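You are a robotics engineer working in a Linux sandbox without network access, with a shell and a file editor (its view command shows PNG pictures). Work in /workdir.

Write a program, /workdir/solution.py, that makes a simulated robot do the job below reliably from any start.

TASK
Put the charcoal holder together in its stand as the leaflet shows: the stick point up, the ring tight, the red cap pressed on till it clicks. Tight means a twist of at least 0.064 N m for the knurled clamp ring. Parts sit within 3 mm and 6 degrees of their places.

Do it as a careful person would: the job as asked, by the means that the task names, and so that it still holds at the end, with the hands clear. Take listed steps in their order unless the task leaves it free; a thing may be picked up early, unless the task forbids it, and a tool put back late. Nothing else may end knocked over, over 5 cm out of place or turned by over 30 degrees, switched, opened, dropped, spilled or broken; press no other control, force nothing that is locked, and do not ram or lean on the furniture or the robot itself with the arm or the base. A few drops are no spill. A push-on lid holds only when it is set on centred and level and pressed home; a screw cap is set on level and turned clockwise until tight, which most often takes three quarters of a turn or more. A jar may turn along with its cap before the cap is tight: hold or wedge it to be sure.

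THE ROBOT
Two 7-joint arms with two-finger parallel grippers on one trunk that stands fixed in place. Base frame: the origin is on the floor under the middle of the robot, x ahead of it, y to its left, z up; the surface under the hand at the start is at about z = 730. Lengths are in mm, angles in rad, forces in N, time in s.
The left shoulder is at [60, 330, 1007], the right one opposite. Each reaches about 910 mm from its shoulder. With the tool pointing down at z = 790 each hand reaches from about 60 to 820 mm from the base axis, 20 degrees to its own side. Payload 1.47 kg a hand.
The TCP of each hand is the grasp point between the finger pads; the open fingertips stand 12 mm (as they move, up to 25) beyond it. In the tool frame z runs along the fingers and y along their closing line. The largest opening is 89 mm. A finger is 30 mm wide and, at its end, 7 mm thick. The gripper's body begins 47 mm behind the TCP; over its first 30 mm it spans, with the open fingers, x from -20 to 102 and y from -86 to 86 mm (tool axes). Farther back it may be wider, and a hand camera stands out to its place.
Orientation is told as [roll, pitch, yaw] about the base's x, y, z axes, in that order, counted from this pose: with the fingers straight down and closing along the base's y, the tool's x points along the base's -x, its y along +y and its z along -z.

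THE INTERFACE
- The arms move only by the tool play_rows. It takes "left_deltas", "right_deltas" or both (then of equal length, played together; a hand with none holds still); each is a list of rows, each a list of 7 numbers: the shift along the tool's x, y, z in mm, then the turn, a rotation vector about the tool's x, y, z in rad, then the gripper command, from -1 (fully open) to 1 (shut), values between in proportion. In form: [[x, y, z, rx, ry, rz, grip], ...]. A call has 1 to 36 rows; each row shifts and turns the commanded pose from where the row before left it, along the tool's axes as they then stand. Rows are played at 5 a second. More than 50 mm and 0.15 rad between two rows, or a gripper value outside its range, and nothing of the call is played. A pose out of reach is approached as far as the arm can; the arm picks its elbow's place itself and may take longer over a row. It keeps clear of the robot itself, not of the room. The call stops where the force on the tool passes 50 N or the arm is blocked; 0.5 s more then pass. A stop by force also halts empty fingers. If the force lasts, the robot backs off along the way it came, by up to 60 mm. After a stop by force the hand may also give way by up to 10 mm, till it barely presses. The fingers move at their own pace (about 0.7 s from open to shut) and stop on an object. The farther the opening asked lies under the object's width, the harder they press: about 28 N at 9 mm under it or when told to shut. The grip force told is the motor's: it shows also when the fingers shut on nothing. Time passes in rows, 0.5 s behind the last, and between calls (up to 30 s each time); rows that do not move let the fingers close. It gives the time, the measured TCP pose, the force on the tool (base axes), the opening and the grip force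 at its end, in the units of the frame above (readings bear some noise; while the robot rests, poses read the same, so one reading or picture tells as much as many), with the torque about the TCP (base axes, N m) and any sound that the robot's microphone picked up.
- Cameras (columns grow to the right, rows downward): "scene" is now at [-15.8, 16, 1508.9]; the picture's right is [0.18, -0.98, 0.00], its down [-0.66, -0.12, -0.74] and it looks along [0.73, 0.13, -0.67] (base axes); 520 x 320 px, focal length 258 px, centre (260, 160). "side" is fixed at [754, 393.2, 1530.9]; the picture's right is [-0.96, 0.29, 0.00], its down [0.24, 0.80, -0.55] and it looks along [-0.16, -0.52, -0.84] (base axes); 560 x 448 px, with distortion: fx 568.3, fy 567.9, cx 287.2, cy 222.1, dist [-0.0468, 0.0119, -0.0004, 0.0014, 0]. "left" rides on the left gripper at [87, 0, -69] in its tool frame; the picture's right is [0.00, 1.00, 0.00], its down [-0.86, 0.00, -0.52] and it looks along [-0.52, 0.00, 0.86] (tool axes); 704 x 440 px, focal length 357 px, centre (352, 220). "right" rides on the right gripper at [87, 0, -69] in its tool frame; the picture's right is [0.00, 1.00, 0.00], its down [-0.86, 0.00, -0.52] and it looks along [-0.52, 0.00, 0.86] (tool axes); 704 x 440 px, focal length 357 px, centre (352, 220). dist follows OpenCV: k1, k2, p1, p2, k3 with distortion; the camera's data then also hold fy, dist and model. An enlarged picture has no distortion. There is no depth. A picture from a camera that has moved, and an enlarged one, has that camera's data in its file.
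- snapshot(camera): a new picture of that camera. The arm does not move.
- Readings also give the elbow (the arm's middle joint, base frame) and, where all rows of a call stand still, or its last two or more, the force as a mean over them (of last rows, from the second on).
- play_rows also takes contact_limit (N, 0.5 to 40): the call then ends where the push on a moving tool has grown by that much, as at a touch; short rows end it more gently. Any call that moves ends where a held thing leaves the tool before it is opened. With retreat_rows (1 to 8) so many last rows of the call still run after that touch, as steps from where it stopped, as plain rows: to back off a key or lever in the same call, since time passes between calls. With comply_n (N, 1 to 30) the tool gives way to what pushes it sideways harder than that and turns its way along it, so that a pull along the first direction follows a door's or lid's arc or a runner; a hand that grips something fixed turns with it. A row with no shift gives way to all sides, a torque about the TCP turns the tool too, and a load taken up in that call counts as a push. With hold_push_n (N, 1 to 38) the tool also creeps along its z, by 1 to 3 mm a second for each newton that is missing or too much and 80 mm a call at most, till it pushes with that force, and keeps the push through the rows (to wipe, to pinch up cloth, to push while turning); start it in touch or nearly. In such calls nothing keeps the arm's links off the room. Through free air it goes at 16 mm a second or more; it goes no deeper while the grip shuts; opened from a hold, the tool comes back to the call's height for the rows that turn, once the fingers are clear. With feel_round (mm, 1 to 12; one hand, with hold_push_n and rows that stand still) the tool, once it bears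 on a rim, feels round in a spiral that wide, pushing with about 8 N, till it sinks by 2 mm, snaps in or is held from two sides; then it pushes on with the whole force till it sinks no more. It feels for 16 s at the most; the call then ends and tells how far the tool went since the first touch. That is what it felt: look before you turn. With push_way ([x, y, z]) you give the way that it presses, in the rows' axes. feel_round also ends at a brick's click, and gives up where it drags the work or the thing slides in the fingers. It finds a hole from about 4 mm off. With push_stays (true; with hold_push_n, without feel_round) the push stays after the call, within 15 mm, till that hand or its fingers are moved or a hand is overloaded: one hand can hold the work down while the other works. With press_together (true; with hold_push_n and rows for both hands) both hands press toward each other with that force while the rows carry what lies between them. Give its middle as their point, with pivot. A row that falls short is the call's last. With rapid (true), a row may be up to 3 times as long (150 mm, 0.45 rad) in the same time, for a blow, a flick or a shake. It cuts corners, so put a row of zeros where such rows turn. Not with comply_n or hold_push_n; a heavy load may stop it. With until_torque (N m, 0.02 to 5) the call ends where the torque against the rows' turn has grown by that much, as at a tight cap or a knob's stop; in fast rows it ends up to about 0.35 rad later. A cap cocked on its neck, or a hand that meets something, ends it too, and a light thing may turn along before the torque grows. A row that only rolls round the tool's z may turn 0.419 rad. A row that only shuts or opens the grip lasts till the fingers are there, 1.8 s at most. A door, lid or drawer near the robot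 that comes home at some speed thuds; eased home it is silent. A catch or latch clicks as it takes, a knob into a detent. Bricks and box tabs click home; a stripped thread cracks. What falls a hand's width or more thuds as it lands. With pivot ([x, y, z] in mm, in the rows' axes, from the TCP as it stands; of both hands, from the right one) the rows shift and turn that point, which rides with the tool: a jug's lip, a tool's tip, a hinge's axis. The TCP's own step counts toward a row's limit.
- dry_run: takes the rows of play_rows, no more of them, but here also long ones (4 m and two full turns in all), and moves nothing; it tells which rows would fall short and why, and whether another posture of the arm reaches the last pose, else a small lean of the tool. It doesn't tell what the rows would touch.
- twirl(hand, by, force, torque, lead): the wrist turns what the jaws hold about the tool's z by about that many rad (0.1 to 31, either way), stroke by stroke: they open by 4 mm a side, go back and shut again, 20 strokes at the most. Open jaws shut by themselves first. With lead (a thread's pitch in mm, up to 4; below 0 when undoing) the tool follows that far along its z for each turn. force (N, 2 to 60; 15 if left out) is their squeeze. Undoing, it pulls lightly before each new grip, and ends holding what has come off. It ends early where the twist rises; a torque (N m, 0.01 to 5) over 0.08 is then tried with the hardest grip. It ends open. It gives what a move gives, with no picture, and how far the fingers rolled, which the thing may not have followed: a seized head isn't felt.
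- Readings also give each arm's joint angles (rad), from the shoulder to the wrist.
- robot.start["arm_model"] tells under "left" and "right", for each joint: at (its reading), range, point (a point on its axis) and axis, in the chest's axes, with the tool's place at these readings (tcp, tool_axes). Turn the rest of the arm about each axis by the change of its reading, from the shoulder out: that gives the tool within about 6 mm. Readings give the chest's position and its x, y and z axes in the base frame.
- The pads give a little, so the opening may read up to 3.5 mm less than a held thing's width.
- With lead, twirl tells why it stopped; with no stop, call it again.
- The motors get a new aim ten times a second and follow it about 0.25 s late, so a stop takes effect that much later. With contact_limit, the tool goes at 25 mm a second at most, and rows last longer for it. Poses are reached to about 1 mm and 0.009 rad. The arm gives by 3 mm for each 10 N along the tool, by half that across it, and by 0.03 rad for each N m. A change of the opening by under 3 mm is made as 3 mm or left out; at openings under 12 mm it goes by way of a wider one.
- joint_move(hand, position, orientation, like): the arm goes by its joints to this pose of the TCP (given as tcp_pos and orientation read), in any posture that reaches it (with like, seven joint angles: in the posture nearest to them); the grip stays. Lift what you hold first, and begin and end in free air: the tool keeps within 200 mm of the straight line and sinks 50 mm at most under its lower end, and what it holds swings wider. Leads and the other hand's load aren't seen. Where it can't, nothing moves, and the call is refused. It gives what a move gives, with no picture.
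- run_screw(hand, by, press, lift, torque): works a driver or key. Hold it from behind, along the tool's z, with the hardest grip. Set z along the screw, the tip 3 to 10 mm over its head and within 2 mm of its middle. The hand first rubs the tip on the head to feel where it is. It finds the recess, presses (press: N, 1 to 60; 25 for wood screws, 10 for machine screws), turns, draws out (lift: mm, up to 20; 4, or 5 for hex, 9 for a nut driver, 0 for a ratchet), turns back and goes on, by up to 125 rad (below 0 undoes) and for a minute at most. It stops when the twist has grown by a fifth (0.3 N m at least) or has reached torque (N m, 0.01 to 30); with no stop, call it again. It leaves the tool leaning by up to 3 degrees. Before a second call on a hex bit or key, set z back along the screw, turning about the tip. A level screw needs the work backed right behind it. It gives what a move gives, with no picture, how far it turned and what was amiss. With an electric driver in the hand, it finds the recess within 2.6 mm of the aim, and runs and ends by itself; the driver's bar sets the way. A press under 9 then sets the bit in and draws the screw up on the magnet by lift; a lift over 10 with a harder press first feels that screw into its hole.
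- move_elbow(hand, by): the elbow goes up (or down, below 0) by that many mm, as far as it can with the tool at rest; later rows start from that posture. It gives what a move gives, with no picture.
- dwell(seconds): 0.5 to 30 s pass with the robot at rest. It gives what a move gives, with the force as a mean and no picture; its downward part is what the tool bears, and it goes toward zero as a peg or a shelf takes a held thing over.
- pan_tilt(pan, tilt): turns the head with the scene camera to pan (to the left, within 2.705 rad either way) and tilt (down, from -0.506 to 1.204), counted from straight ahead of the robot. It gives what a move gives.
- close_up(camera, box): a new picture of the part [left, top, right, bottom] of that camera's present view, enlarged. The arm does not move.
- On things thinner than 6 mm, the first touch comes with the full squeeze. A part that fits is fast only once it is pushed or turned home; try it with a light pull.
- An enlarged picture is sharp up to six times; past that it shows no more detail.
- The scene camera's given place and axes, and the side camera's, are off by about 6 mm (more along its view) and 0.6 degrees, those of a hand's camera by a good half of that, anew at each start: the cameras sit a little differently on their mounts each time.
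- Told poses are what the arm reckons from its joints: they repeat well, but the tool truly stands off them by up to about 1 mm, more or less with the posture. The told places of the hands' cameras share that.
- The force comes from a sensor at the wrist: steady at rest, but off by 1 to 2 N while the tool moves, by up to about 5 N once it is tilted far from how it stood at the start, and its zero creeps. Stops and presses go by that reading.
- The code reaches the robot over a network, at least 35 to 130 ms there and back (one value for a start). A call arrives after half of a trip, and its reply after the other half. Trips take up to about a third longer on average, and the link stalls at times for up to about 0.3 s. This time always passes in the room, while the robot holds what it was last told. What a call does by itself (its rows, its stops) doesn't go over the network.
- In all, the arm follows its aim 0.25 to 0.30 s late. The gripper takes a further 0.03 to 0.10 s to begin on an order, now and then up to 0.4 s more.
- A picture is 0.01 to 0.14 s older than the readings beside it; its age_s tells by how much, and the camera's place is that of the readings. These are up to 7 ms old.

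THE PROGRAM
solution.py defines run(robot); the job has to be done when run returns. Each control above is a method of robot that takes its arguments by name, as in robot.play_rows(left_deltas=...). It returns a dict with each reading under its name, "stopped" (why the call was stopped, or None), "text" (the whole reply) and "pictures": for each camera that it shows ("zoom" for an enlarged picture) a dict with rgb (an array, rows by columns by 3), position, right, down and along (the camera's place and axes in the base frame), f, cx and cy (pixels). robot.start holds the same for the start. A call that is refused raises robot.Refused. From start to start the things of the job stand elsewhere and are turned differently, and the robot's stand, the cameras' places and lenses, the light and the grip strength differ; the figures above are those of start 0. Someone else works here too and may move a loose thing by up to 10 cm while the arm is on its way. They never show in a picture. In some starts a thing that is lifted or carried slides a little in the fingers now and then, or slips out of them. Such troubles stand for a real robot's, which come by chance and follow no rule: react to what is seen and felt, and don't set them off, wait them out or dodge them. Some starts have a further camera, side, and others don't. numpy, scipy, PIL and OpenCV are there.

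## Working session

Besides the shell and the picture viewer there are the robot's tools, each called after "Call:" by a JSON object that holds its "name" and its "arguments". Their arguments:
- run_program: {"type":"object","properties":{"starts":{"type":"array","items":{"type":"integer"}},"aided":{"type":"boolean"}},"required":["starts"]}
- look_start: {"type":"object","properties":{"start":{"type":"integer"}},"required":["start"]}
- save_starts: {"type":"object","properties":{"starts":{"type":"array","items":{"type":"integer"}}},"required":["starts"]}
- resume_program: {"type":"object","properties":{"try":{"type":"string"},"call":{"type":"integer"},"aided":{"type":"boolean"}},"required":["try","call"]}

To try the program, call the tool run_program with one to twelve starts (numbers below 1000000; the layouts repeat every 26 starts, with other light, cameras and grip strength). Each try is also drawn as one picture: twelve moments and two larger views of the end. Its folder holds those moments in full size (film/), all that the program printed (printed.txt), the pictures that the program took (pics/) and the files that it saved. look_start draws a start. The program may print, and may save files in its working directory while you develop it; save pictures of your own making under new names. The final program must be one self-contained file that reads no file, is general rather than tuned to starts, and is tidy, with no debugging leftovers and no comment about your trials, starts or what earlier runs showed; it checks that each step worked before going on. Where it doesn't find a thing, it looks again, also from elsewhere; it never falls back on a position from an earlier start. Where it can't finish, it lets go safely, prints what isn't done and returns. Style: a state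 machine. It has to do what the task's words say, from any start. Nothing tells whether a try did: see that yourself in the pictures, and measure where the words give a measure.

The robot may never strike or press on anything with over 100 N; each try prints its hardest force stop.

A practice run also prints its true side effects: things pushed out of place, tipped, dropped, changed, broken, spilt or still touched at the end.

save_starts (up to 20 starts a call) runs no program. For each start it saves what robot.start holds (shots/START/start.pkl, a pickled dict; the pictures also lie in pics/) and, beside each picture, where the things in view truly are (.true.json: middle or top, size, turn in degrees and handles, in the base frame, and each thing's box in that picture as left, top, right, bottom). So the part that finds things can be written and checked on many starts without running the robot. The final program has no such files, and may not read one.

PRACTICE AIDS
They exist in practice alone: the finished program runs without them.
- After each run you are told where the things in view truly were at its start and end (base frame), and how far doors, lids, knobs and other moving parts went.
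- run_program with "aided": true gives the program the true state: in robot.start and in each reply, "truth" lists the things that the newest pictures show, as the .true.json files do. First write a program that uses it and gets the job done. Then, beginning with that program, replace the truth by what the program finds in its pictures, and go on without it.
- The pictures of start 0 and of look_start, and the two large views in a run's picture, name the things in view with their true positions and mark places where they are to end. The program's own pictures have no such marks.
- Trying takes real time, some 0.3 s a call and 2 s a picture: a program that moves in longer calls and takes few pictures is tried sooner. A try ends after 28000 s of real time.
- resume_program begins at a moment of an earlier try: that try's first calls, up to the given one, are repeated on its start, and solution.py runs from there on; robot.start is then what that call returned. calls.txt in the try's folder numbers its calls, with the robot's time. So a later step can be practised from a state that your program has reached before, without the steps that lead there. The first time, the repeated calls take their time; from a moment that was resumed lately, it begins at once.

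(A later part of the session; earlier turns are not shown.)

```bash
cd /workdir && wc -l src/*.py && cat src/a_geometry.py src/d_arms.py
```

```text
  280 src/a_geometry.py
  206 src/b_vision.py
  183 src/c_scene.py
  330 src/d_arms.py
  514 src/e_job.py
   71 src/z_dev.py
 1584 total
"""Puts the charcoal holder together in its stand: barrel, collet, stick, ring, cap.

The hand cameras find each thing by fitting its shape to the edges in the picture. A state
machine (Job) fetches the parts in the leaflet's order, feels each one into its place, screws
the ring tight and presses the cap on till it clicks. A part that is moved or dropped is looked
for again and taken as it stands or lies. Lengths are in mm, angles in rad, forces in N.
"""
import enum
import itertools
import math
from collections import Counter, namedtuple

import cv2
import numpy as np
from scipy.spatial.transform import Rotation

TABLE = 730.0
X, Y, UP = np.eye(3)
SIXTH = math.pi / 3


# ------------------------------------------------------------------------------------ geometry

def turn(vector):
    return Rotation.from_rotvec(vector).as_matrix()


def unit(vectors):
    return vectors / np.maximum(np.linalg.norm(vectors, axis=-1, keepdims=True), 1e-9)


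def heading(vector):
    return math.atan2(vector[1], vector[0])


def frame(axis, toward):
    """Axes with z along `axis` and x as near to `toward` as can be."""
    y = unit(np.cross(axis, toward))
    return np.column_stack([np.cross(y, axis), y, axis])


def lattice(reach, step):
    """Points `step` apart in a box that reaches so far to each side of the origin."""
    ticks = [np.arange(-(r // step), r // step + 1) * step for r in reach]
    return np.stack(np.meshgrid(*ticks), -1).reshape(-1, 3)


def line(a, b, gap):
    """Points along a straight edge, each with the edge's direction."""
    a, b = np.array(a, float), np.array(b, float)
    n = max(1, round(np.linalg.norm(b - a) / gap))
    return np.hstack([a + np.outer((np.arange(n) + 0.5) / n, b - a), np.tile(unit(b - a), (n, 1))])


def circle(radius, z, gap):
    """Points round a level circle, each with the circle's direction."""
    a = np.linspace(0, 2 * math.pi, max(8, round(2 * math.pi * radius / gap)), endpoint=False)
    c, s = np.cos(a), np.sin(a)
    return np.column_stack([radius * c, radius * s, z + 0 * a, -s, c, 0 * a])


class Pose:
    """A place and three axes; also a rigid motion."""

    def __init__(self, p=(0, 0, 0), R=np.eye(3)):
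        self.p, self.R = np.array(p, float), R

    def __matmul__(self, other):
        return Pose(self.world(other.p), self.R @ other.R)

    def inverse(self):
        return Pose(-self.p @ self.R, self.R.T)

    def world(self, points):
        return self.p + points @ self.R.T

    def local(self, points):
        return (points - self.p) @ self.R

    def shifted(self, shift):
        return Pose(self.p + shift, self.R)

    def turned(self, vector, about):
        Q = turn(vector)
        return Pose(about + Q @ (self.p - about), Q @ self.R)

    @property
    def axis(self):
        return self.R[:, 2]


# -------------------------------------------------------------------------------------- shapes

class Turned:
    """A shape round the z axis. `outer` and `bore` list (height, radius, shows as an edge)."""

    FLATS = np.array([turn(k * SIXTH * UP) @ X for k in range(3)])
    CORNERS = np.array([turn((k + 0.5) * SIXTH * UP) @ X for k in range(7)]) / math.cos(SIXTH / 2)

    def __init__(self, outer, bore=(), hex_up_to=-1, hex_bore=False):
        self.outer, self.bore = np.array(outer, float), np.array(bore, float).reshape(-1, 3)
        self.hex_up_to, self.hex_bore = hex_up_to, hex_bore
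        self.hexagonal = hex_bore or hex_up_to > 0
        self.height, self.radius = self.outer[-1, 0], self.outer[:, 1].max()
        self.middle = self.height / 2 * UP
        widest_at = self.outer[self.outer[:, 1].argmax(), 0]
        self.lying_tilt = math.atan2(widest_at + 1, self.radius - self.radius_at(1))
        self.skin = np.vstack([circle(self.radius_at(z), z, 3)[:, :3] for z in
                               np.linspace(0, self.height, round(self.height / 3))])

    def radius_at(self, z):
        return np.interp(z, self.outer[:, 0], self.outer[:, 1])

    def solid(self, points):
        z = points[..., 2]
        round_r = np.hypot(points[..., 0], points[..., 1])
        hex_r = np.abs(points @ self.FLATS.T).max(-1) if self.hexagonal else round_r
        inside = (z > 0.1) & (z < self.height - 0.1)
        inside &= np.where(z < self.hex_up_to, hex_r, round_r) < self.radius_at(z) - 0.15
        if len(self.bore):
            bore_r = np.interp(z, self.bore[:, 0], self.bore[:, 1], left=-1)
            inside &= (hex_r if self.hex_bore else round_r) > bore_r + 0.15
        return inside

    def rim(self, z, radius, hexagonal, gap):
        if not hexagonal:
            return [circle(radius, z, gap)]
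        corners = self.CORNERS * radius + z * UP
        return [line(a, b, gap) for a, b in zip(corners, corners[1:])]

    def edges(self, eye, gap):
        """The rims, and the lines along which the sides turn away from the eye."""
        found = []
        for z, r, _ in self.outer[self.outer[:, 2] > 0]:
            found += self.rim(z, r, z <= self.hex_up_to, gap)
        for z, r, _ in self.bore[self.bore[:, 2] > 0]:
            found += self.rim(z, r, self.hex_bore, gap)
        for (z0, r0, _), (z1, r1, _) in zip(self.outer, self.outer[1:]):
            if z1 - z0 < 1.5:
                continue
            cosine = (r0 + (r1 - r0) / (z1 - z0) * (eye[2] - z0)) / (math.hypot(*eye[:2]) + 1e-6)
            ways = []
            if z1 <= self.hex_up_to:
                ways = self.CORNERS[:6]
            elif abs(cosine) < 1:
                ways = [turn((heading(eye) + s * math.acos(cosine)) * UP) @ X for s in (1, -1)]
            found += [line(w * r0 + z0 * UP, w * r1 + z1 * UP, gap) for w in ways]
        return np.vstack(found)


class Blocks:
    """A shape of boxes, each given by its lowest and its highest corner."""

    hexagonal = False

    def __init__(self, *boxes):
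        self.boxes = np.array(boxes, float)
        self.middle = self.boxes[0].mean(0)

    @property
    def skin(self):
        """Points on the boxes' tops."""
        return np.vstack([lattice(((hi - lo) / 2 + 0.01) * (X + Y), 2.5)
                          + np.append((lo + hi)[:2] / 2, hi[2]) for lo, hi in self.boxes])

    def distance(self, points):
        return np.min([np.linalg.norm(points - np.clip(points, lo, hi), axis=-1)
                       for lo, hi in self.boxes], 0)

    def solid(self, points):
        x, y, z = np.moveaxis(points, -1, 0)
        return np.any([(x > x0) & (x < x1) & (y > y0) & (y < y1) & (z > z0) & (z < z1)
                       for (x0, y0, z0), (x1, y1, z1) in self.boxes + [[0.1], [-0.1]]], 0)

    def edges(self, eye, gap):
        """The edges round the boxes' tops."""
        found = []
        for (x0, y0, _), (x1, y1, z) in self.boxes:
            corners = [(x0, y0, z), (x1, y0, z), (x1, y1, z), (x0, y1, z), (x0, y0, z)]
            found += [line(a, b, 3 * gap) for a, b in zip(corners, corners[1:])]
        return np.vstack(found)


class Body(namedtuple("Body", "shape pose")):
    """A shape at a pose; the pose's origin is the middle of its foot."""

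    def moved(self, motion):
        return Body(self.shape, motion @ self.pose)

    def shifted(self, shift):
        return Body(self.shape, self.pose.shifted(shift))

    def solid(self, points):
        return self.shape.solid(self.pose.local(points))

    @property
    def middle(self):
        return self.pose.world(self.shape.middle)

    @property
    def skin(self):
        return self.pose.world(self.shape.skin)

    @property
    def bottom(self):
        return self.skin[:, 2].min()

    @property
    def top(self):
        return self.skin[:, 2].max()

    @property
    def tilt(self):
        return math.acos(min(1, self.pose.axis[2]))

    @property
    def upright(self):
        return self.tilt < 0.7


BOARD_TOP = 18.0
SHAPES = {
    "board": Blocks([(-75, -95, 0), (75, 95, BOARD_TOP)], [(67, -95, BOARD_TOP), (75, 95, 32)]),
    "stand": Turned([(0, 46, 1), (14.7, 46, 1), (36, 23.5, 0)], [(8, 10.2, 0), (36, 10.2, 1)],
                    hex_bore=True),
    "barrel": Turned([(0, 9.3, 1), (1, 10, 0), (81.3, 10, 1), (82, 9.3, 0), (82.1, 8.7, 0),
                      (93.4, 9, 1), (94, 8, 1)], [(60, 6.7, 0), (94, 6.7, 1)], hex_up_to=82),
    "collet": Turned([(0, 5.7, 1), (0.7, 6.5, 1), (19.99, 6.5, 0), (20, 8, 1), (27.5, 8, 1),
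                      (31, 6.8, 1)], [(0, 4.25, 1), (31, 4.25, 1)]),
    "stick": Turned([(0, 3, 1), (1, 4, 1), (72, 4, 1), (86, 1, 1)]),
    "ring": Turned([(0, 13.3, 1), (25.6, 13.2, 1), (25.61, 8, 1), (31.3, 8, 1), (33, 7, 1)],
                   [(0, 9.4, 1), (20, 9.4, 0), (24, 4.6, 0), (33, 4.6, 1)]),
    "cap": Turned([(0, 11, 1), (30.2, 11, 1), (36.2, 9, 0), (38, 4, 0)],
                  [(0, 8.5, 1), (30, 8.5, 0)]),
}
PEGS = {name: Turned([(0, radius, 0), (12, radius, 1)])
        for name, radius in (("collet", 3.5), ("ring", 8), ("cap", 7))}

# grip: the fingers' lowest point, over the part's foot; sunk: its depth in the board's hole;
# base: the thing whose axis it is aimed at; slide: how far it may slide home by its own weight.
# Over the table: mouth, the height that the fingers keep above; entry, where the part's foot
# begins to go in or on; seat, where its foot comes to rest.
Part = namedtuple("Part", "step grip sunk base slide mouth entry seat")
PARTS = {
    "barrel": Part("barrel into the stand", 48, 13, "stand", 14, 36, 36, 8),
    "collet": Part("collet into the barrel", 12, 0, "barrel", 14, 102, 102, 82),
    "stick": Part("stick into the collet", 50, 14, "collet", 30, 113, 113, 58),
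    "ring": Part("ring on and tight", 4, 0, "collet", 12, 90, 144, 94),
    "cap": Part("cap on and clicked", 5, 0, "ring", 12, 116, 144, 117.5),
}


# --------------------------------------------------------------------------------- the gripper

FULL_OPENING = 88.7
CAMERA_MOUNT = Pose((86.7, 0, -69.4), frame(unit(np.array([-0.517, 0, 0.856])), Y))
PALM = Blocks([(-20, -86, -77), (102, 86, -47)], [(45, -45, -105), (115, 45, -55)],
              [(-42, -45, -130), (45, 45, -77)], [(-60, -60, -300), (60, 60, -130)])
# Outline of a fully open finger in the tool's axes, as the hand camera sees it.
FINGER_EDGES = [((11.45, 44.42, 10.65), (-10.55, 44.54, 10.8)),
                ((-14.5, 44.55, 7.25), (-13.66, 44.18, -22.75)),
                ((16.3, 51.19, -3.75), (16.28, 51.18, 8.25)),
                ((15.64, 50.65, 10.03), (15.76, 47.35, 9.9))]


def fingertip(opening):
    """How far the fingertips stand beyond the TCP."""
    return 24.9 - (opening - 18) ** 2 / 400


def fingers(opening, margin=0.0):
    """Both fingers with their links, in the tool's axes."""
    y, z = opening / 2, fingertip(opening)
    boxes = np.array([[(-15, y, z - 45), (15, y + 7, z)],
                      [(-11, y + 7, z - 45), (11, y + 14, z - 12)],
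                      [(-18, y + 3, -47), (18, y + 22, z - 36)],
                      [(-18, y + 22, -47), (18, y + 45, z - 52)]]) + [[-margin], [margin]]
    return Blocks(*boxes, *np.sort(boxes * (1, -1, 1), 1))


# ------------------------------------------------------------------------------------ the arms

TOOL_AT_ZERO = np.diag([-1.0, 1.0, -1.0])


def attitude(azimuth, tilt):
    """Tool axes with the fingers down, tilted toward `azimuth`, and the camera on that side."""
    return turn(azimuth * UP) @ turn(-tilt * Y) @ np.diag([1.0, -1.0, -1.0])


def is_level(tool):
    """Whether the tool is so flat that the forearm has to come at it from the side."""
    return tool.axis[2] > -0.55


class Link:
    """The robot, with its newest readings and all that it has heard."""

    def __init__(self, robot):
        self.robot, self.readings, self.sounds = robot, dict(robot.start), []

    def call(self, control, **arguments):
        reply = getattr(self.robot, control)(**arguments)
        self.readings.update(reply)
        if reply.get("heard"):
            self.sounds.append(str(reply["heard"]))
        return reply


class Chain:
    """The joints of one arm."""

    def __init__(self, start, side):
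        model = start["arm_model"][side]
        chest = Pose(start["chest position"], np.array(start["chest axes"]).T)
        self.at, self.limits = np.array(model["at"]), np.array(model["range"]) + (0.15, -0.15)
        self.points = chest.world(np.array(model["point"]))
        self.axes = unit(np.array(model["axis"])) @ chest.R.T
        self.tool = chest @ Pose(model["tcp"], np.array(model["tool_axes"]).T)
        self.shoulder, self.sign = self.points[0], (1 if side == "right" else -1)

    def forward(self, angles):
        """The tool's pose, how it moves (mm, 200 times rad) with each joint, and the wrist."""
        motion, points, axes = Pose(), [], []
        for point, axis, Q in zip(self.points, self.axes,
                                  turn(self.axes * (angles - self.at)[:, None])):
            points.append(motion.world(point))
            axes.append(motion.R @ axis)
            motion = motion @ Pose(point - Q @ point, Q)
        tool = motion @ self.tool
        slopes = np.vstack([np.cross(axes, tool.p - points).T, 200 * np.transpose(axes)])
        return tool, slopes, points[5]

    def aside(self, tool):
        """How far the tool points to the left of the line from the shoulder."""
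        return math.remainder(heading(tool.axis) - heading(tool.p - self.shoulder), math.tau)

    def solve(self, pose):
        """Joint angles for the pose with elbow and wrist up and the arm untwisted, or None."""
        twist = math.copysign(1.9, self.sign * self.aside(pose)) if is_level(pose) else 0
        angles = easy = np.array([self.sign * heading(pose.p - self.shoulder), 0.5, 0, 1.7,
                                  twist, 0.6, -twist])
        twists = np.array([0, 0, 1, 0, 1, 0, 0])
        ease = 1 - 0.4 * twists
        for k in range(60):
            tool, slopes, wrist = self.forward(angles)
            miss = np.append(pose.p - tool.p,
                             200 * Rotation.from_matrix(pose.R @ tool.R.T).as_rotvec())
            if k > 15 and np.linalg.norm(miss) < 0.1:
                return angles if wrist[2] > tool.p[2] + 30 else None
            untwist = 0.3 * (easy - angles) * twists * (k < 15)
            eased = slopes * ease
            step = untwist + ease * (eased.T @ np.linalg.solve(eased @ eased.T + 25 * np.eye(6),
                                                               miss - slopes @ untwist))
            angles = np.clip(angles + step * 0.3 / max(0.3, abs(step).max()), *self.limits.T)
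        return None


class Arm:
    """One arm with its gripper and its camera."""

    def __init__(self, link, side):
        self.link, self.side = link, side
        self.chain = Chain(link.robot.start, side)
        self.home = Pose((600, -440 * self.chain.sign, 1000), attitude(-0.2 * self.chain.sign, 0.45))
        self.mount, self.aim, self.grip = CAMERA_MOUNT, self.pose, -1.0

    def reading(self, name):
        return np.array(self.link.readings[f"{self.side}_{name}"], float)

    @property
    def pose(self):
        turned = Rotation.from_euler("xyz", self.reading("orientation")).as_matrix()
        return Pose(self.reading("tcp_pos"), turned @ TOOL_AT_ZERO)

    @property
    def opening(self):
        return float(self.reading("width"))

    def azimuth(self, point):
        return heading(point - self.chain.shoulder)

    def play(self, rows, **limits):
        """Plays rows of shifts and turns; tells whether they ran to their end."""
        for k in range(0, len(rows), 36):
            some = [[*map(float, row), self.grip] for row in rows[k:k + 36]]
            if self.link.call("play_rows", **{f"{self.side}_deltas": some}, **limits)["stopped"]:
                self.aim = self.pose
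                return False
            for row in some:
                self.aim = self.aim @ Pose(row[:3], turn(row[3:6]))
        return True

    def move(self, goal, step=30.0, **limits):
        """Goes straight to the pose, by `step` a row; tells whether nothing stopped it."""
        if np.linalg.norm(self.pose.p - self.aim.p) > 2:
            self.aim = self.pose
        way = self.aim.inverse() @ goal
        swing = Rotation.from_matrix(way.R).as_rotvec()
        n = math.ceil(max(np.linalg.norm(way.p) / step, np.linalg.norm(swing) / 0.12, 1))
        rows = [np.append(way.p @ turn(swing * k / n), swing) / n for k in range(n)]
        return self.play(rows, **limits)

    def shift(self, shift, step=30.0, **limits):
        return self.move(self.aim.shifted(shift), step, **limits)

    def push(self, shift, rows=1):
        """Shifts the commanded pose so many times, however far the tool lags behind it."""
        return self.play([np.append(shift @ self.aim.R, (0, 0, 0))] * rows)

    def rise(self, z):
        """Goes straight up till the TCP is at least so high."""
        return self.pose.p[2] > z - 2 or self.shift((z - self.aim.p[2]) * UP)

    def settle(self, goal, point, **limits):
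        """Goes to the pose and corrects till that point of the tool is where it should be."""
        free = self.move(goal, 10, **limits)
        for _ in range(4):
            miss = goal.world(point) - self.pose.world(point)
            if not free or np.linalg.norm(miss * (1, 1, 0.4)) < 0.3:
                break
            free = self.shift(0.7 * miss)
        return free

    def travel(self, goal):
        """Goes by the joints to a pose in free air; tells whether it got there."""
        angles = self.chain.solve(goal)
        if angles is None:
            return False
        orientation = Rotation.from_matrix(goal.R @ TOOL_AT_ZERO).as_euler("xyz")
        try:
            reply = self.link.call("joint_move", hand=self.side, position=goal.p.tolist(),
                                   orientation=orientation.tolist(), like=angles.tolist())
        except self.link.robot.Refused:
            return (not is_level(goal) and self.move(goal, contact_limit=8)
                    and np.linalg.norm(self.pose.p - goal.p) < 5)
        self.aim = self.pose if reply["stopped"] else goal
        return not reply["stopped"]

    def open(self, opening):
        """Sets the opening; 0 shuts the fingers on what is between them."""
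        self.grip = max(-1.0, 1 - 2 * opening / FULL_OPENING)
        self.play([np.zeros(6)])

    def rest(self, seconds=0.5):
        """Lets the arm come to rest; gives the force on the tool."""
        self.link.call("dwell", seconds=seconds)
        return self.reading("ft_force")

    def view(self, picture):
        return View(picture, self.pose @ self.mount, Body(fingers(self.opening, 0.7), self.pose))

    def snapshot(self):
        self.rest()
        return self.link.call("snapshot", camera=self.side)["pictures"][self.side]

    def look(self):
        return self.view(self.snapshot())

    def zoom(self, points, margin):
        """An enlarged view that takes in the points and `margin` mm round them."""
        wide = self.view(self.link.robot.start["pictures"][self.side])
        pixels = wide.project(points)
        pad = margin * wide.scale(points).mean()
        low, high = pixels.min(0) - pad, pixels.max(0) + pad
        half = wide.size / 2 * np.clip(((high - low) / wide.size).max(), 1 / 6, 1)
        middle = np.clip((low + high) / 2, half, wide.size - half)
        box = np.concatenate([middle - half, middle + half]).round().astype(int).tolist()
        return self.view(self.link.call("close_up", camera=self.side, box=box)["pictures"]["zoom"])


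# ------------------------------------------------------------------------------------ planning

# on_part: the tool's pose in the part's axes.
Grasp = namedtuple("Grasp", "arm opening on_part")
REGRASP_COST = 6


def cheapest(option):
    return option[0]


def pinched(tool, body):
    """The body's pose in the tool's axes once the fingers have shut on it."""
    local = tool.inverse() @ body.pose
    axis = unit(local.axis * (1, 0, 1))
    middle = tool.local(body.middle) * (1, 0, 1)
    return Pose(middle - body.shape.height / 2 * axis, frame(axis, local.R @ X))


def lowest_finger(tool, opening):
    """The height of the fingertips' lowest corner."""
    side = opening / 2 + 7
    corners = itertools.product((-15, 15), (-side, side), [fingertip(opening)])
    return tool.world(np.array(list(corners)))[:, 2].min()


def gap_cost(tool, opening, points, for_fingers):
    """How narrow the hand's way down to this pose is; the fingers mind only `for_fingers`."""
    corners = np.array([corner for box in PALM.boxes for corner in itertools.product(*box.T)])
    gap = tool.world(corners)[:, 2].min() - TABLE
    for up in (0, 15, 40):
        local = tool.shifted(up * UP).local(points)
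        near = for_fingers & (np.linalg.norm(local, axis=1) < 100)
        gap = min(gap, fingers(opening).distance(local[near]).min(initial=99),
                  PALM.distance(local[local[:, 2] < -35]).min(initial=99))
        if gap < 1:
            return math.inf
    return 0.3 * max(0, 7 - gap)


def reach_cost(arm, tool):
    """How far the arm has to stretch to come down to this pose; infinite if it can't."""
    postures = [arm.chain.solve(tool.shifted(up * UP)) for up in (0, 950 - tool.p[2])]
    if any(angles is None for angles in postures):
        return math.inf
    return 3 * max(0, 1.05 - min(angles[3] for angles in postures))


def upright_grips(scene, name, arm):
    """Poses of the tool on a standing part, each with a cost."""
    body, part = scene.bodies[name], PARTS[name]
    grip, straight = part.grip, arm.azimuth(body.middle)
    if np.linalg.norm((body.middle - scene.bodies["stand"].middle)[:2]) < 10:
        grip = max(grip, TABLE + part.mouth + 3 - body.pose.p[2])
    offs = np.array([0, -0.35, 0.35, -0.7, 0.7])
    if body.shape.hexagonal:
        offs = (heading(body.pose.R @ Y) - straight) % SIXTH - np.array([0, SIXTH])
    corner = np.array([-15, 0, fingertip(2 * body.shape.radius)])
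    for tilt, off in itertools.product((0.55, 0.7, 0.85), offs):
        axes = frame(body.pose.axis, turn((straight + off) * UP) @ X) @ attitude(0, tilt)
        yield Pose(body.pose.world(grip * UP) - axes @ corner, axes), abs(off) + 3 * (tilt - 0.55)


def lying_grips(scene, name):
    """The same for a lying part: from above, with the fingertips just clear of its floor."""
    body = scene.bodies[name]
    shape, axis = body.shape, body.pose.axis
    floor, tip = max(body.bottom, scene.floor(body.middle)), fingertip(2 * shape.radius)
    heights = np.arange(shape.height)
    thick = body.pose.world(np.outer(heights[shape.radius_at(heights) > 0.9 * shape.radius], UP))
    for along, way, lean, roll in itertools.product(
            np.arange(-8, shape.height + 8, 5), (1, -1), (-0.4, -0.2, 0, 0.2, 0.4),
            (0, -0.15, 0.15, -0.3, 0.3)):
        across = frame(way * axis, turn(roll * axis) @ -UP)
        axes, down = across @ attitude(0, math.pi / 2 + lean), across[:, 0]
        tool = Pose(body.pose.world(along * UP) - tip * axes[:, 2], axes)
        room = (floor + 1 - lowest_finger(tool, 2 * shape.radius + 8)) / down[2]
        tool = tool.shifted(min(room, shape.radius) * down)
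        x, _, z = tool.local(thick).T
        gripped = np.count_nonzero((abs(x) < 15) & (z < tip - 1.5))
        if gripped > 5:
            yield tool, 2 * abs(lean + 0.2) + 3 * abs(roll) + 0.12 * max(0, 18 - gripped)


def early_release(name, tool, opening):
    """How far over its seat the part has to be let go, for the fingers to stay out of it."""
    return TABLE + PARTS[name].mouth + 3 - lowest_finger(tool, opening)


def best_placing(scene, name, arm, hold):
    """The best pose of the tool for setting the held part into the holder, with its cost."""
    part, seat, best = PARTS[name], scene.seated(name).pose, (math.inf, None)
    lift = max(0, early_release(name, seat @ hold.inverse(), 20))
    if lift > part.slide or hold.axis[0] < 0:
        return best
    points = scene.obstacles(name)
    off_holder = np.linalg.norm((points - seat.p)[:, :2], axis=1) > 47
    tools = [seat.turned(spin * UP, seat.p).shifted(lift * UP) @ hold.inverse()
             for spin in np.arange(0, 6, 1 if SHAPES[name].hexagonal else 1 / 3) * SIXTH]
    offs = [abs(abs(arm.chain.aside(tool)) - (1.2 if is_level(tool) else 0)) for tool in tools]
    for off, tool in sorted(zip(offs, tools), key=cheapest):
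        if off < min(1.2, best[0]):
            cost = off + gap_cost(tool, 2 * SHAPES[name].radius + 20, points, off_holder)
            if cost < best[0]:
                best = min(best, (cost + reach_cost(arm, tool), tool), key=cheapest)
    return best[0] + 0.05 * lift, best[1]


def plan_grasp(scene, name, arms, failed):
    """The best way to take the loose part, if any. The first arm is preferred, so is a grip in
    which the part can go straight in, and poses of the tool near `failed` ones are shunned."""
    body, points = scene.bodies[name], scene.obstacles(name)
    beside = points[:, 2] > max(body.bottom, scene.floor(body.middle)) + 2
    if body.upright:
        beside &= np.linalg.norm((points - body.middle)[:, :2], axis=1) > 14
    options = []
    for arm in arms:
        grips = upright_grips(scene, name, arm) if body.upright else lying_grips(scene, name)
        for tool, cost in grips:
            tries = sum(np.linalg.norm(tool.p - other.p) + 40 * np.linalg.norm(tool.R - other.R) < 9
                        for other in failed)
            options.append((cost + 0.3 * arms.index(arm) + 2 * tries, arm, tool))
    openings = [(extra, 2 * body.shape.radius + play)
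                for extra, play in ((0, 20), (0.5, 12), (1.2, 7), (2, 4))]
    best = (math.inf, None)
    for cost, arm, tool in sorted(options, key=cheapest):
        if cost >= best[0]:
            break
        narrow, opening = min((extra + gap_cost(tool, opening, points, beside), opening)
                              for extra, opening in openings)
        cost += narrow
        if cost < best[0]:
            cost += reach_cost(arm, tool)
        if cost < best[0]:
            cost += min(REGRASP_COST, best_placing(scene, name, arm, pinched(tool, body))[0])
        best = min(best, (cost, Grasp(arm, opening, body.pose.inverse() @ tool)), key=cheapest)
    return best[1]
```

```bash
cd /workdir && grep -c CASE runs/026_start27/log.txt runs/026_start30/log.txt; grep -E "REFUSED|CART" runs/026_start*/log.txt | cut -c1-400; echo; grep -E "REFUSED" runs/025_start*/log.txt | cut -c1-500 | head -20; cat src/e_job.py
```

```text
runs/026_start27/log.txt:20
runs/026_start30/log.txt:20

# --------------------------------------------------------------------------- the state machine

class State(enum.Enum):
    PREPARE = enum.auto()    # measure where the hand cameras sit
    SURVEY = enum.auto()     # find the things from high up
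    APPROACH = enum.auto()   # come down over the next part, looking at it on the way
    GRASP = enum.auto()      # take it and lift it
    CARRY = enum.auto()      # bring it before the holder
    SET_DOWN = enum.auto()   # lay it on the free table, if it cannot go in as it is held
    AIM = enum.auto()        # measure it in the fingers, and the place that it goes to
    INSERT = enum.auto()     # feel it into place and let go
    CHECK = enum.auto()      # see that it sits as it should
    TIGHTEN = enum.auto()    # screw the ring tight
    PRESS = enum.auto()      # press the cap till it clicks
    CLEAR = enum.auto()      # put down what is held, and take the hands away
    END = enum.auto()


LOOKOUTS = [(580, 0), (660, 140), (660, -140), (440, 0), (540, 330), (540, -330)]
PROBES = [(0, 0), (1.3, 0), (-1.3, 0), (0, 1.3), (0, -1.3), (2.6, 0), (-2.6, 0)]
TILTS = (0, 0.2, 0.35, 0.5, 0.65)
MOST_VISITS = 15
FITS, FITS_SURELY = 0.38, 0.55
TIGHT_TORQUE = 0.1
SWING_ROOM = 140
STROKE = 1.0
HARDEST_PRESS = 47
Sighting = namedtuple("Sighting", "quality body rest view")


class Job:
    """Each state is the method of its name, which gives the next state."""

    def __init__(self, robot):
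        self.link = Link(robot)
        self.arms = [Arm(self.link, side) for side in ("left", "right")]
        self.scene = Scene()
        self.finished = []
        self.plan = self.hold = self.taken_at = self.goal = self.trouble = None
        self.failed_looks, self.failed_grips = 0, []
        self.screwed, self.twist_felt = 0.0, False

    def run(self):
        state, visits = State.PREPARE, Counter()
        while state is not State.END:
            visits[state, self.part] += 1
            if visits[state, self.part] > MOST_VISITS:
                state = self.give_up(f"'{state.name.lower()}' keeps failing for the {self.part}")
            try:
                state = getattr(self, state.name.lower())()
            except self.link.robot.Refused as refusal:
                state = State.END if state is State.CLEAR else self.give_up(f"refused: {refusal}")
        missing = [part.step for name, part in PARTS.items() if name not in self.finished]
        if missing:
            print(f"Not done: {'; '.join(missing)} ({self.trouble}).")
        else:
            print("Done: the holder is put together, the ring tight, the cap clicked on.")

    # ---- helpers

    @property
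    def part(self):
        """The part that is being worked on."""
        return next((name for name in PARTS if name not in self.finished), "cap")

    def give_up(self, trouble):
        self.trouble = trouble
        return State.CLEAR

    def again(self, trouble, state=State.SURVEY):
        print(f"{self.part}: {trouble}")
        return state

    def hands(self):
        """Both arms, the one at work first."""
        return sorted(self.arms, key=lambda arm: arm is not self.arm)

    def holds(self):
        return self.taken_at is not None and self.arm.opening > 4

    def safe_height(self):
        """A height of the TCP at which the hand, with what it holds, is clear of all things."""
        if not self.scene.bodies:
            return self.arm.pose.p[2]
        return self.scene.top() + (120 if self.holds() else 80)

    def go(self, arm, pose):
        """Takes a hand over the things to the pose, and the other one out of its way."""
        self.arm.rise(self.safe_height())
        if is_level(self.arm.pose):
            self.arm.shift(SWING_ROOM * UP)
        if is_level(self.arm.pose) or arm is not self.arm:
            self.arm.travel(self.arm.home)
            self.arm = arm
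        return arm.travel(pose)

    def lost(self):
        self.taken_at = None
        self.scene.bodies.pop(self.part, None)
        self.arm.open(min(self.plan.opening, 2 * SHAPES[self.part].radius + 12))
        self.arm.rise(self.safe_height())
        self.arm.rest(4)
        return self.again("it has left the fingers")

    def let_go(self):
        self.arm.open(self.arm.opening + 18)
        self.taken_at = None
        self.arm.shift(15 * UP, 5)

    def find_other(self, view, name):
        """A later part as it stands or lies in the wide view, or None."""
        hunts = (self.scene.hunt(view, name, rest) for rest in (Rest.IN_PLACE, Rest.FALLEN))
        return next(itertools.chain.from_iterable(hunts), None)

    def find_next(self, view):
        """The next part, or None. Its likely poses in the wide view are tried in enlarged ones,
        and from a second point of view if it is not plainly in its place."""
        scene, name, arm, sightings = self.scene, self.part, self.arm, []

        def sight(views, guess, rest):
            body, quality = scene.refit(views, name, guess, 4, rest)
            plain = all(close.shows(body.skin).mean() > 0.7 for close in views)
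            return Sighting(plain * quality - 0.08 * (rest is Rest.LEANING), body, rest, views[0])

        for rest in Rest:
            for guesses in by_place(scene.hunt(view, name, rest))[:3]:
                close = arm.zoom(np.vstack([guess.skin for guess in guesses]), 10)
                sightings += [sight([close], guess, rest) for guess in guesses]
            sightings.sort(key=lambda sighting: -sighting.quality)
            if sightings and sightings[0].quality > FITS_SURELY + 0.1 * (rest is Rest.FALLEN):
                break
        if not sightings or sightings[0].quality < FITS - 0.08:
            return None
        best = sightings[0]
        if best.rest is not Rest.IN_PLACE or best.quality < FITS_SURELY:
            arm.shift(math.copysign(90, best.body.middle[1] - arm.aim.p[1]) * Y)
            arm.rest()
            second = arm.zoom(best.body.skin, 20)
            best = max((sight([other.view, second], other.body, other.rest)
                        for other in sightings[:10] if near(other.body, best.body)),
                       key=lambda sighting: sighting.quality)
        return best.body if best.quality > FITS else None

    def find_holder(self, view):
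        """Finds the stand in a wide view, and with it the parts that are in it."""
        stand = find_stand(view)
        if stand and self.scene.built:
            self.scene.move_holder(Pose(stand.pose.p - self.scene.bodies["stand"].pose.p))
        elif stand:
            self.scene.bodies["stand"] = stand
        return stand is not None

    def sight_holder(self, name):
        """Measures where that piece of the holder is now; tells whether it was seen."""
        guess = self.scene.bodies[name]
        close = self.arm.zoom(guess.skin[guess.skin[:, 2] > guess.top - 12], 10)
        hiding = [body for body in self.scene.holder() if body is not guess]
        spin = 0.3 if guess.shape.hexagonal else 0
        turns = HEX_TURNS if guess.shape.hexagonal else NO_TURN
        body, quality = locate([close], guess, (6, 6, 0), (3, 3, 0, 0, 0, spin), hiding,
                               turns=turns)
        if quality > FITS:
            self.scene.move_holder(Pose(body.pose.p - guess.pose.p))
            self.scene.bodies[name] = body
        return quality > FITS

    def sight_held(self):
        """The held part's pose, or None if it is not seen between the fingers."""
        tool = self.arm.pose
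        guess = Body(SHAPES[self.part], tool @ self.hold)
        close = self.arm.zoom(np.vstack([guess.skin, guess.skin - 12 * UP]), 6)
        axes = frame(guess.pose.axis, tool.axis)
        spin = 0.05 if guess.shape.hexagonal else 0
        steady = locate([close], guess, (1.5, 1, 0), (1, 1, 1, 0.003, 0.02, spin), axes=axes)
        doubt, swings = (3, 1, 4, 0.003, 0.05, spin), np.outer((0, -0.12, 0.12), axes[:, 1])
        rough = [locate([close], guess.shifted(slide * axes[:, 2]), (6, 0, 4), doubt, axes=axes,
                        turns=swings)[0] for slide in (-24, -16, -8, 0, 8)]
        spins = [axes @ vector for vector in (HEX_TURNS if spin else NO_TURN)]
        slid = max((locate([close], body, (1, 0.5, 1), doubt, axes=axes, turns=spins)
                    for body in rough), key=lambda fit: fit[1])
        body, quality = slid if slid[1] > steady[1] + 0.08 else steady
        return body.pose if quality > FITS else None

    def come_over(self, opening, swing):
        """Brings a hand over the part in the holder, as steep as it can be while it turns by
        `swing` to either side, and measures the part; tells whether that went well."""
        body = self.scene.bodies[self.part]
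        above = body.pose.world((body.shape.height + 60) * UP)
        for tilt, arm in itertools.product(TILTS, self.arms):
            poses = [Pose(above, attitude(arm.azimuth(above) + off, tilt))
                     for off in (0, -swing, swing)]
            if all(arm.chain.solve(pose) is not None for pose in poses):
                if not self.go(arm, poses[0]):
                    return False
                arm.open(opening)
                arm.rest()
                return self.sight_holder(self.part)
        return False

    def twirl_ring(self, by, torque):
        """Screws with the wrist; gives the turn made, and whether the twist rose to tight."""
        turned, stopped = 0.0, None
        for _ in range(4):
            if stopped or turned > abs(by) - 1:
                break
            reply = self.link.call("twirl", hand=self.arm.side, by=by - math.copysign(turned, by),
                                   force=15, lead=math.copysign(1, by), torque=torque)
            turned += abs(reply["fingers rolled"])
            stopped = reply["stopped"]
        self.arm.aim = self.arm.pose
        return turned, "torque" in (stopped or "")

    def stroke_ring(self, by, torque):
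        """Does the same with a leaning hand, which goes round the ring in short strokes."""
        arm, middle, way = self.arm, self.arm.aim, math.copysign(1, by)
        start, end = (middle.turned(side * way * STROKE / 2 * UP, middle.p) for side in (1, -1))
        turned, stops = 0.0, 0
        while turned < abs(by) and stops < 2:
            arm.move(start)
            arm.open(0)
            stops = 0 if arm.move(end, until_torque=1.3 * torque) else stops + 1
            turned += abs(math.remainder(heading(start.axis) - heading(arm.pose.axis), math.tau))
            arm.open(38)
        return turned, stops == 2

    def clicked(self):
        return any("snap" in sound or "click" in sound for sound in self.link.sounds)

    # ---- states

    def prepare(self):
        for arm in self.arms:
            arm.open(FULL_OPENING)
            for shift in ((0, 0, 0), (-100, 0, 0), (-60, 120 * arm.chain.sign, -40)):
                mount = arm.travel(arm.home.shifted(shift)) and measure_mount(arm.snapshot())
                if mount:
                    arm.mount = mount
                    break
            else:
                return self.give_up(f"the {arm.side} camera does not show its fingers")
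        return State.SURVEY

    def survey(self):
        scene = self.scene
        if self.failed_looks >= len(LOOKOUTS):
            return self.give_up(f"the {self.part}, the stand or the board is nowhere to be seen")
        x, y = LOOKOUTS[self.failed_looks]
        self.failed_looks += 1
        arm = self.arm if y == 0 or self.holds() else self.arms[y < 0]
        if not self.go(arm, Pose((x, y, 1010), attitude(0, 0.55))):
            return State.SURVEY
        if self.holds():
            return State.CARRY if self.find_holder(arm.look()) else State.SURVEY
        self.taken_at = None
        arm.open(FULL_OPENING)
        view = arm.look()
        board = find_board(view)
        if board:
            scene.bodies["board"] = board
        if scene.free_to is None or x >= LOOKOUTS[0][0]:
            scene.free_to = free_depth(view) or scene.free_to
        self.find_holder(view)
        if not {"stand", "board"} <= scene.bodies.keys():
            return self.again("the stand or the board is not in sight")
        if self.part in scene.built:
            return State.CHECK
        for name in sorted(PARTS, key=lambda name: name == self.part and self.plan is not None):
            if name not in scene.built:
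                before = scene.bodies.pop(name, None)
                body = self.find_other(view, name)
                if not body and before and not view.shows(before.skin).all():
                    body = before
                if body:
                    scene.bodies[name] = body
        scene.bodies.pop(self.part, None)
        body = self.find_next(view)
        if body:
            scene.bodies[self.part] = body
            return State.APPROACH
        may_be_in = self.hold is not None and self.failed_looks == 1
        return self.again("not in sight", State.CHECK if may_be_in else State.SURVEY)

    def approach(self):
        scene, name = self.scene, self.part
        if name not in scene.bodies:
            return State.SURVEY
        plan = plan_grasp(scene, name, self.hands(), self.failed_grips)
        if plan is None:
            return self.again("no hand can get at it as it seems to lie")
        self.plan, body = plan, scene.bodies[name]
        tool = body.pose @ plan.on_part
        self.failed_grips.append(tool)
        if not self.go(plan.arm, tool.shifted((self.safe_height() - tool.p[2]) * UP)):
            return self.again("the way to it is barred")
        self.arm.open(plan.opening)
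        for window in (7, 3):
            self.arm.rest()
            body, quality = scene.refit([self.arm.zoom(body.skin, window + 4)], name, body, window)
            if quality < FITS:
                return self.again("it is not where it was")
            scene.bodies[name] = body
            tool = body.pose @ plan.on_part
            above = (body.top + 10 - lowest_finger(tool, plan.opening)) * UP
            if not self.arm.move(tool.shifted(above), 10, contact_limit=6):
                return self.again("the hand met something")
        self.failed_looks = 0
        return State.GRASP

    def grasp(self):
        scene, name, arm = self.scene, self.part, self.arm
        body = scene.bodies[name]
        tool = body.pose @ self.plan.on_part
        if body.upright:
            arm.move(tool, 5, contact_limit=5)
        elif arm.move(tool.shifted(4 * UP), 4, contact_limit=4):
            if not arm.shift(-6 * UP, 0.7, contact_limit=2):
                arm.shift(1.2 * UP)
        if arm.pose.p[2] > tool.p[2] + 4:
            return self.again("the fingers met something")
        arm.open(0)
        if abs(arm.opening - 2 * body.shape.radius) > 4.5:
            return self.lost()
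        self.taken_at, self.hold, self.failed_grips = arm.pose, pinched(arm.pose, body), []
        self.link.sounds.clear()
        scene.note_peg(name)
        if name in scene.built:
            scene.built.remove(name)
        arm.shift(20 * (body.pose.axis if body.upright else UP), 5)
        return State.CARRY

    def carry(self):
        scene, name, arm, hold = self.scene, self.part, self.arm, self.hold
        if not self.holds():
            return self.lost()
        _, place = best_placing(scene, name, arm, hold)
        if place is None:
            return State.SET_DOWN
        ahead = unit(place.axis * (1, 1, 0))
        before = place.shifted(-50 * ahead - (place @ hold).p[2] * UP)
        height = scene.top(name) + 20
        arm.rise(arm.pose.p[2] + height - Body(SHAPES[name], arm.pose @ hold).bottom)
        if is_level(place):
            left = np.cross(UP, ahead)
            away = (scene.bodies["stand"].middle - scene.bodies["board"].middle) @ left
            before, height = before.shifted(math.copysign(65, away) * left), height + SWING_ROOM
            if self.holds() and not is_level(arm.pose):
                arm.shift(SWING_ROOM * (UP - 0.7 * X))
        there = self.holds() and arm.travel(before.shifted(height * UP))
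        down = there and arm.move(before.shifted((TABLE + PARTS[name].entry + 20) * UP), 10,
                                  contact_limit=5)
        arm.rest()
        if not self.holds():
            return self.lost()
        if not there:
            return self.again("it cannot be brought to the holder so", State.SET_DOWN)
        return State.AIM if down else self.again("it met something on the way")

    def set_down(self):
        scene, name, arm = self.scene, self.part, self.arm
        held = Body(SHAPES[name], self.taken_at @ self.hold)
        tilt = 0 if held.upright else held.shape.lying_tilt
        level = self.taken_at.turned((tilt - held.tilt) * unit(np.cross(UP, held.pose.axis)), UP)
        spot = (min(body.skin[:, 0].min() for body in scene.others(name)) - 120, 0, 0)
        for way in (-arm.chain.sign * math.pi / 2, 0, arm.chain.sign * math.pi / 2):
            tool = level.turned((way - heading(level.R @ X)) * UP, UP)
            held = Body(held.shape, tool @ self.hold)
            tool = tool.shifted((spot - held.middle) * (1, 1, 0) + (TABLE - held.bottom) * UP)
            if self.go(arm, tool.shifted((self.safe_height() - tool.p[2]) * UP)):
                break
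        else:
            return self.give_up(f"the {name} cannot be brought to the holder")
        if arm.move(tool.shifted(30 * UP), 20):
            arm.shift(-34 * UP, 1.5, contact_limit=2)
        if not self.holds():
            return self.lost()
        scene.bodies[name] = Body(held.shape, arm.pose @ self.hold)
        self.let_go()
        return State.APPROACH

    def aim(self):
        scene, name, arm = self.scene, self.part, self.arm
        held = self.sight_held()
        if held:
            self.hold = arm.pose.inverse() @ held
        else:
            print(f"{name}: not made out in the fingers, going by feel")
            held = arm.pose @ self.hold
        if not self.sight_holder(PARTS[name].base):
            return self.again("the holder is not where it was")
        seat = scene.seated(name).pose
        axes = frame(UP, held.R @ X)
        if SHAPES[name].hexagonal:
            axes = turn(math.remainder(heading(seat.R @ X) - heading(axes @ X), SIXTH) * UP) @ axes
        self.goal = Pose(seat.p, axes)
        self.failed_looks = 0
        return State.INSERT

    def insert(self):
        name, arm, hold = self.part, self.arm, self.hold
        part, home = PARTS[name], self.goal @ hold.inverse()
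        lift = max(-3, early_release(name, home, arm.opening))
        hover = part.entry + 4 - part.seat
        ahead = frame(UP, home.axis)

        def over_seat():
            return arm.pose.world(hold.p)[2] - self.goal.p[2]

        arm.move(home.shifted(max(over_seat(), hover + 10) * UP), 20)
        for probe in PROBES:
            arm.settle(home.shifted(ahead @ (*probe, 0) + hover * UP), hold.p, contact_limit=4)
            for limit in (3, 5, 8):
                arm.shift((lift - over_seat()) * UP, 1.2, contact_limit=limit)
                if not self.holds():
                    return self.lost()
                if over_seat() < max(lift, 0) + 3.5:
                    self.let_go()
                    self.scene.bodies[name] = self.scene.seated(name)
                    return State.CHECK
                print("  blocked", name, probe, limit, round(over_seat() - hover + 4, 1))
                if over_seat() > part.entry - part.seat - 1:
                    break
            arm.shift(max(0, hover - over_seat()) * UP, 3)
        return self.again("it does not go in", State.CARRY)

    def check(self):
        scene, name = self.scene, self.part
        guess = scene.seated(name)
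        top = guess.pose.world(guess.shape.height * UP)
        views = []
        for back in (0, 90):
            for arm in self.hands():
                axes = attitude(arm.azimuth(top), 0.6)
                pose = Pose(top + 75 * UP - back * unit(axes[:, 2] * (1, 1, 0)), axes)
                if arm.chain.solve(pose) is not None and self.go(arm, pose):
                    arm.open(60)
                    arm.rest()
                    views.append(arm.zoom(np.vstack([guess.skin, top + 15 * UP]), 6))
                    break
        if name in scene.built:
            scene.built.remove(name)
        turns = HEX_TURNS if guess.shape.hexagonal else NO_TURN
        body, quality = locate(views, guess.shifted(7 * UP), (4, 4, 12), (2, 2, 3, 0.01, 0.01, 0.1),
                               scene.holder(), turns=turns)
        proud = body.pose.p[2] - guess.pose.p[2]
        if quality < FITS or proud < -6:
            scene.bodies.pop(name, None)
            return self.again("not seen in the holder")
        scene.bodies[name] = body
        self.failed_looks = 0
        if proud > 3:
            return self.again("it stands too high", State.APPROACH)
        scene.move_holder(Pose((body.pose.p - guess.pose.p) * (1, 1, 0)))
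        scene.built.append(name)
        if name == "ring" and not (self.twist_felt and (self.screwed > 12 or proud < -1.8)):
            return State.TIGHTEN
        if name == "cap" and not self.clicked():
            return State.PRESS
        self.finished.append(name)
        self.hold = None
        return State.CLEAR if name == "cap" else State.APPROACH

    def tighten(self):
        if not self.come_over(44, STROKE / 2):
            return self.again("it is not where it was")
        arm, ring = self.arm, self.scene.bodies["ring"]
        tool = Pose(ring.pose.p + 30 * UP, arm.aim.R)
        arm.move(tool.shifted(40 * UP), 10)
        if not arm.settle(tool, np.zeros(3), contact_limit=5):
            return self.again("the fingers met something", State.CHECK)
        screw = self.twirl_ring if tool.axis[2] < -0.999 else self.stroke_ring
        if self.twist_felt:
            print("ring: it jams before the end of its thread, and is turned back")
            screw(-self.screwed - 2, 1.3 * TIGHT_TORQUE)
            self.screwed, self.twist_felt = 0.0, False
        else:
            turned, self.twist_felt = screw(26.0, TIGHT_TORQUE)
            self.screwed += turned
            print("  screwed", turned, self.twist_felt)
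        arm.open(44)
        return State.CHECK

    def press(self):
        if not self.come_over(44, 0):
            return self.again("it is not where it was")
        arm, cap = self.arm, self.scene.bodies["cap"]
        arm.open(0)
        point = np.array([0 if arm.aim.axis[2] < -0.999 else -14, 0, fingertip(0)])
        top = cap.pose.world(cap.shape.height * UP)
        arm.settle(Pose(top + 5 * UP - arm.aim.R @ point, arm.aim.R), point, contact_limit=5)
        unloaded = arm.rest()[2]
        arm.shift(-10 * UP, 1, contact_limit=3)
        steps = 0
        while (not self.clicked() and steps < 50
               and arm.reading("ft_force")[2] - unloaded < HARDEST_PRESS):
            drift = (top - arm.pose.world(point)) * (1, 1, 0)
            arm.push(0.25 * drift - 1.5 * UP)
            steps += 1
        print("  press", steps, self.link.sounds, arm.reading("ft_force"))
        arm.push(5 * UP, rows=2 + steps // 3)
        return State.CHECK

    def clear(self):
        arm = self.arm
        if self.holds():
            self.go(arm, self.taken_at.shifted((self.safe_height() - self.taken_at.p[2]) * UP))
            arm.move(self.taken_at, 4, contact_limit=3)
            self.let_go()
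        self.go(arm, arm.home)
        return State.END


def run(robot):
    Job(robot).run()
```

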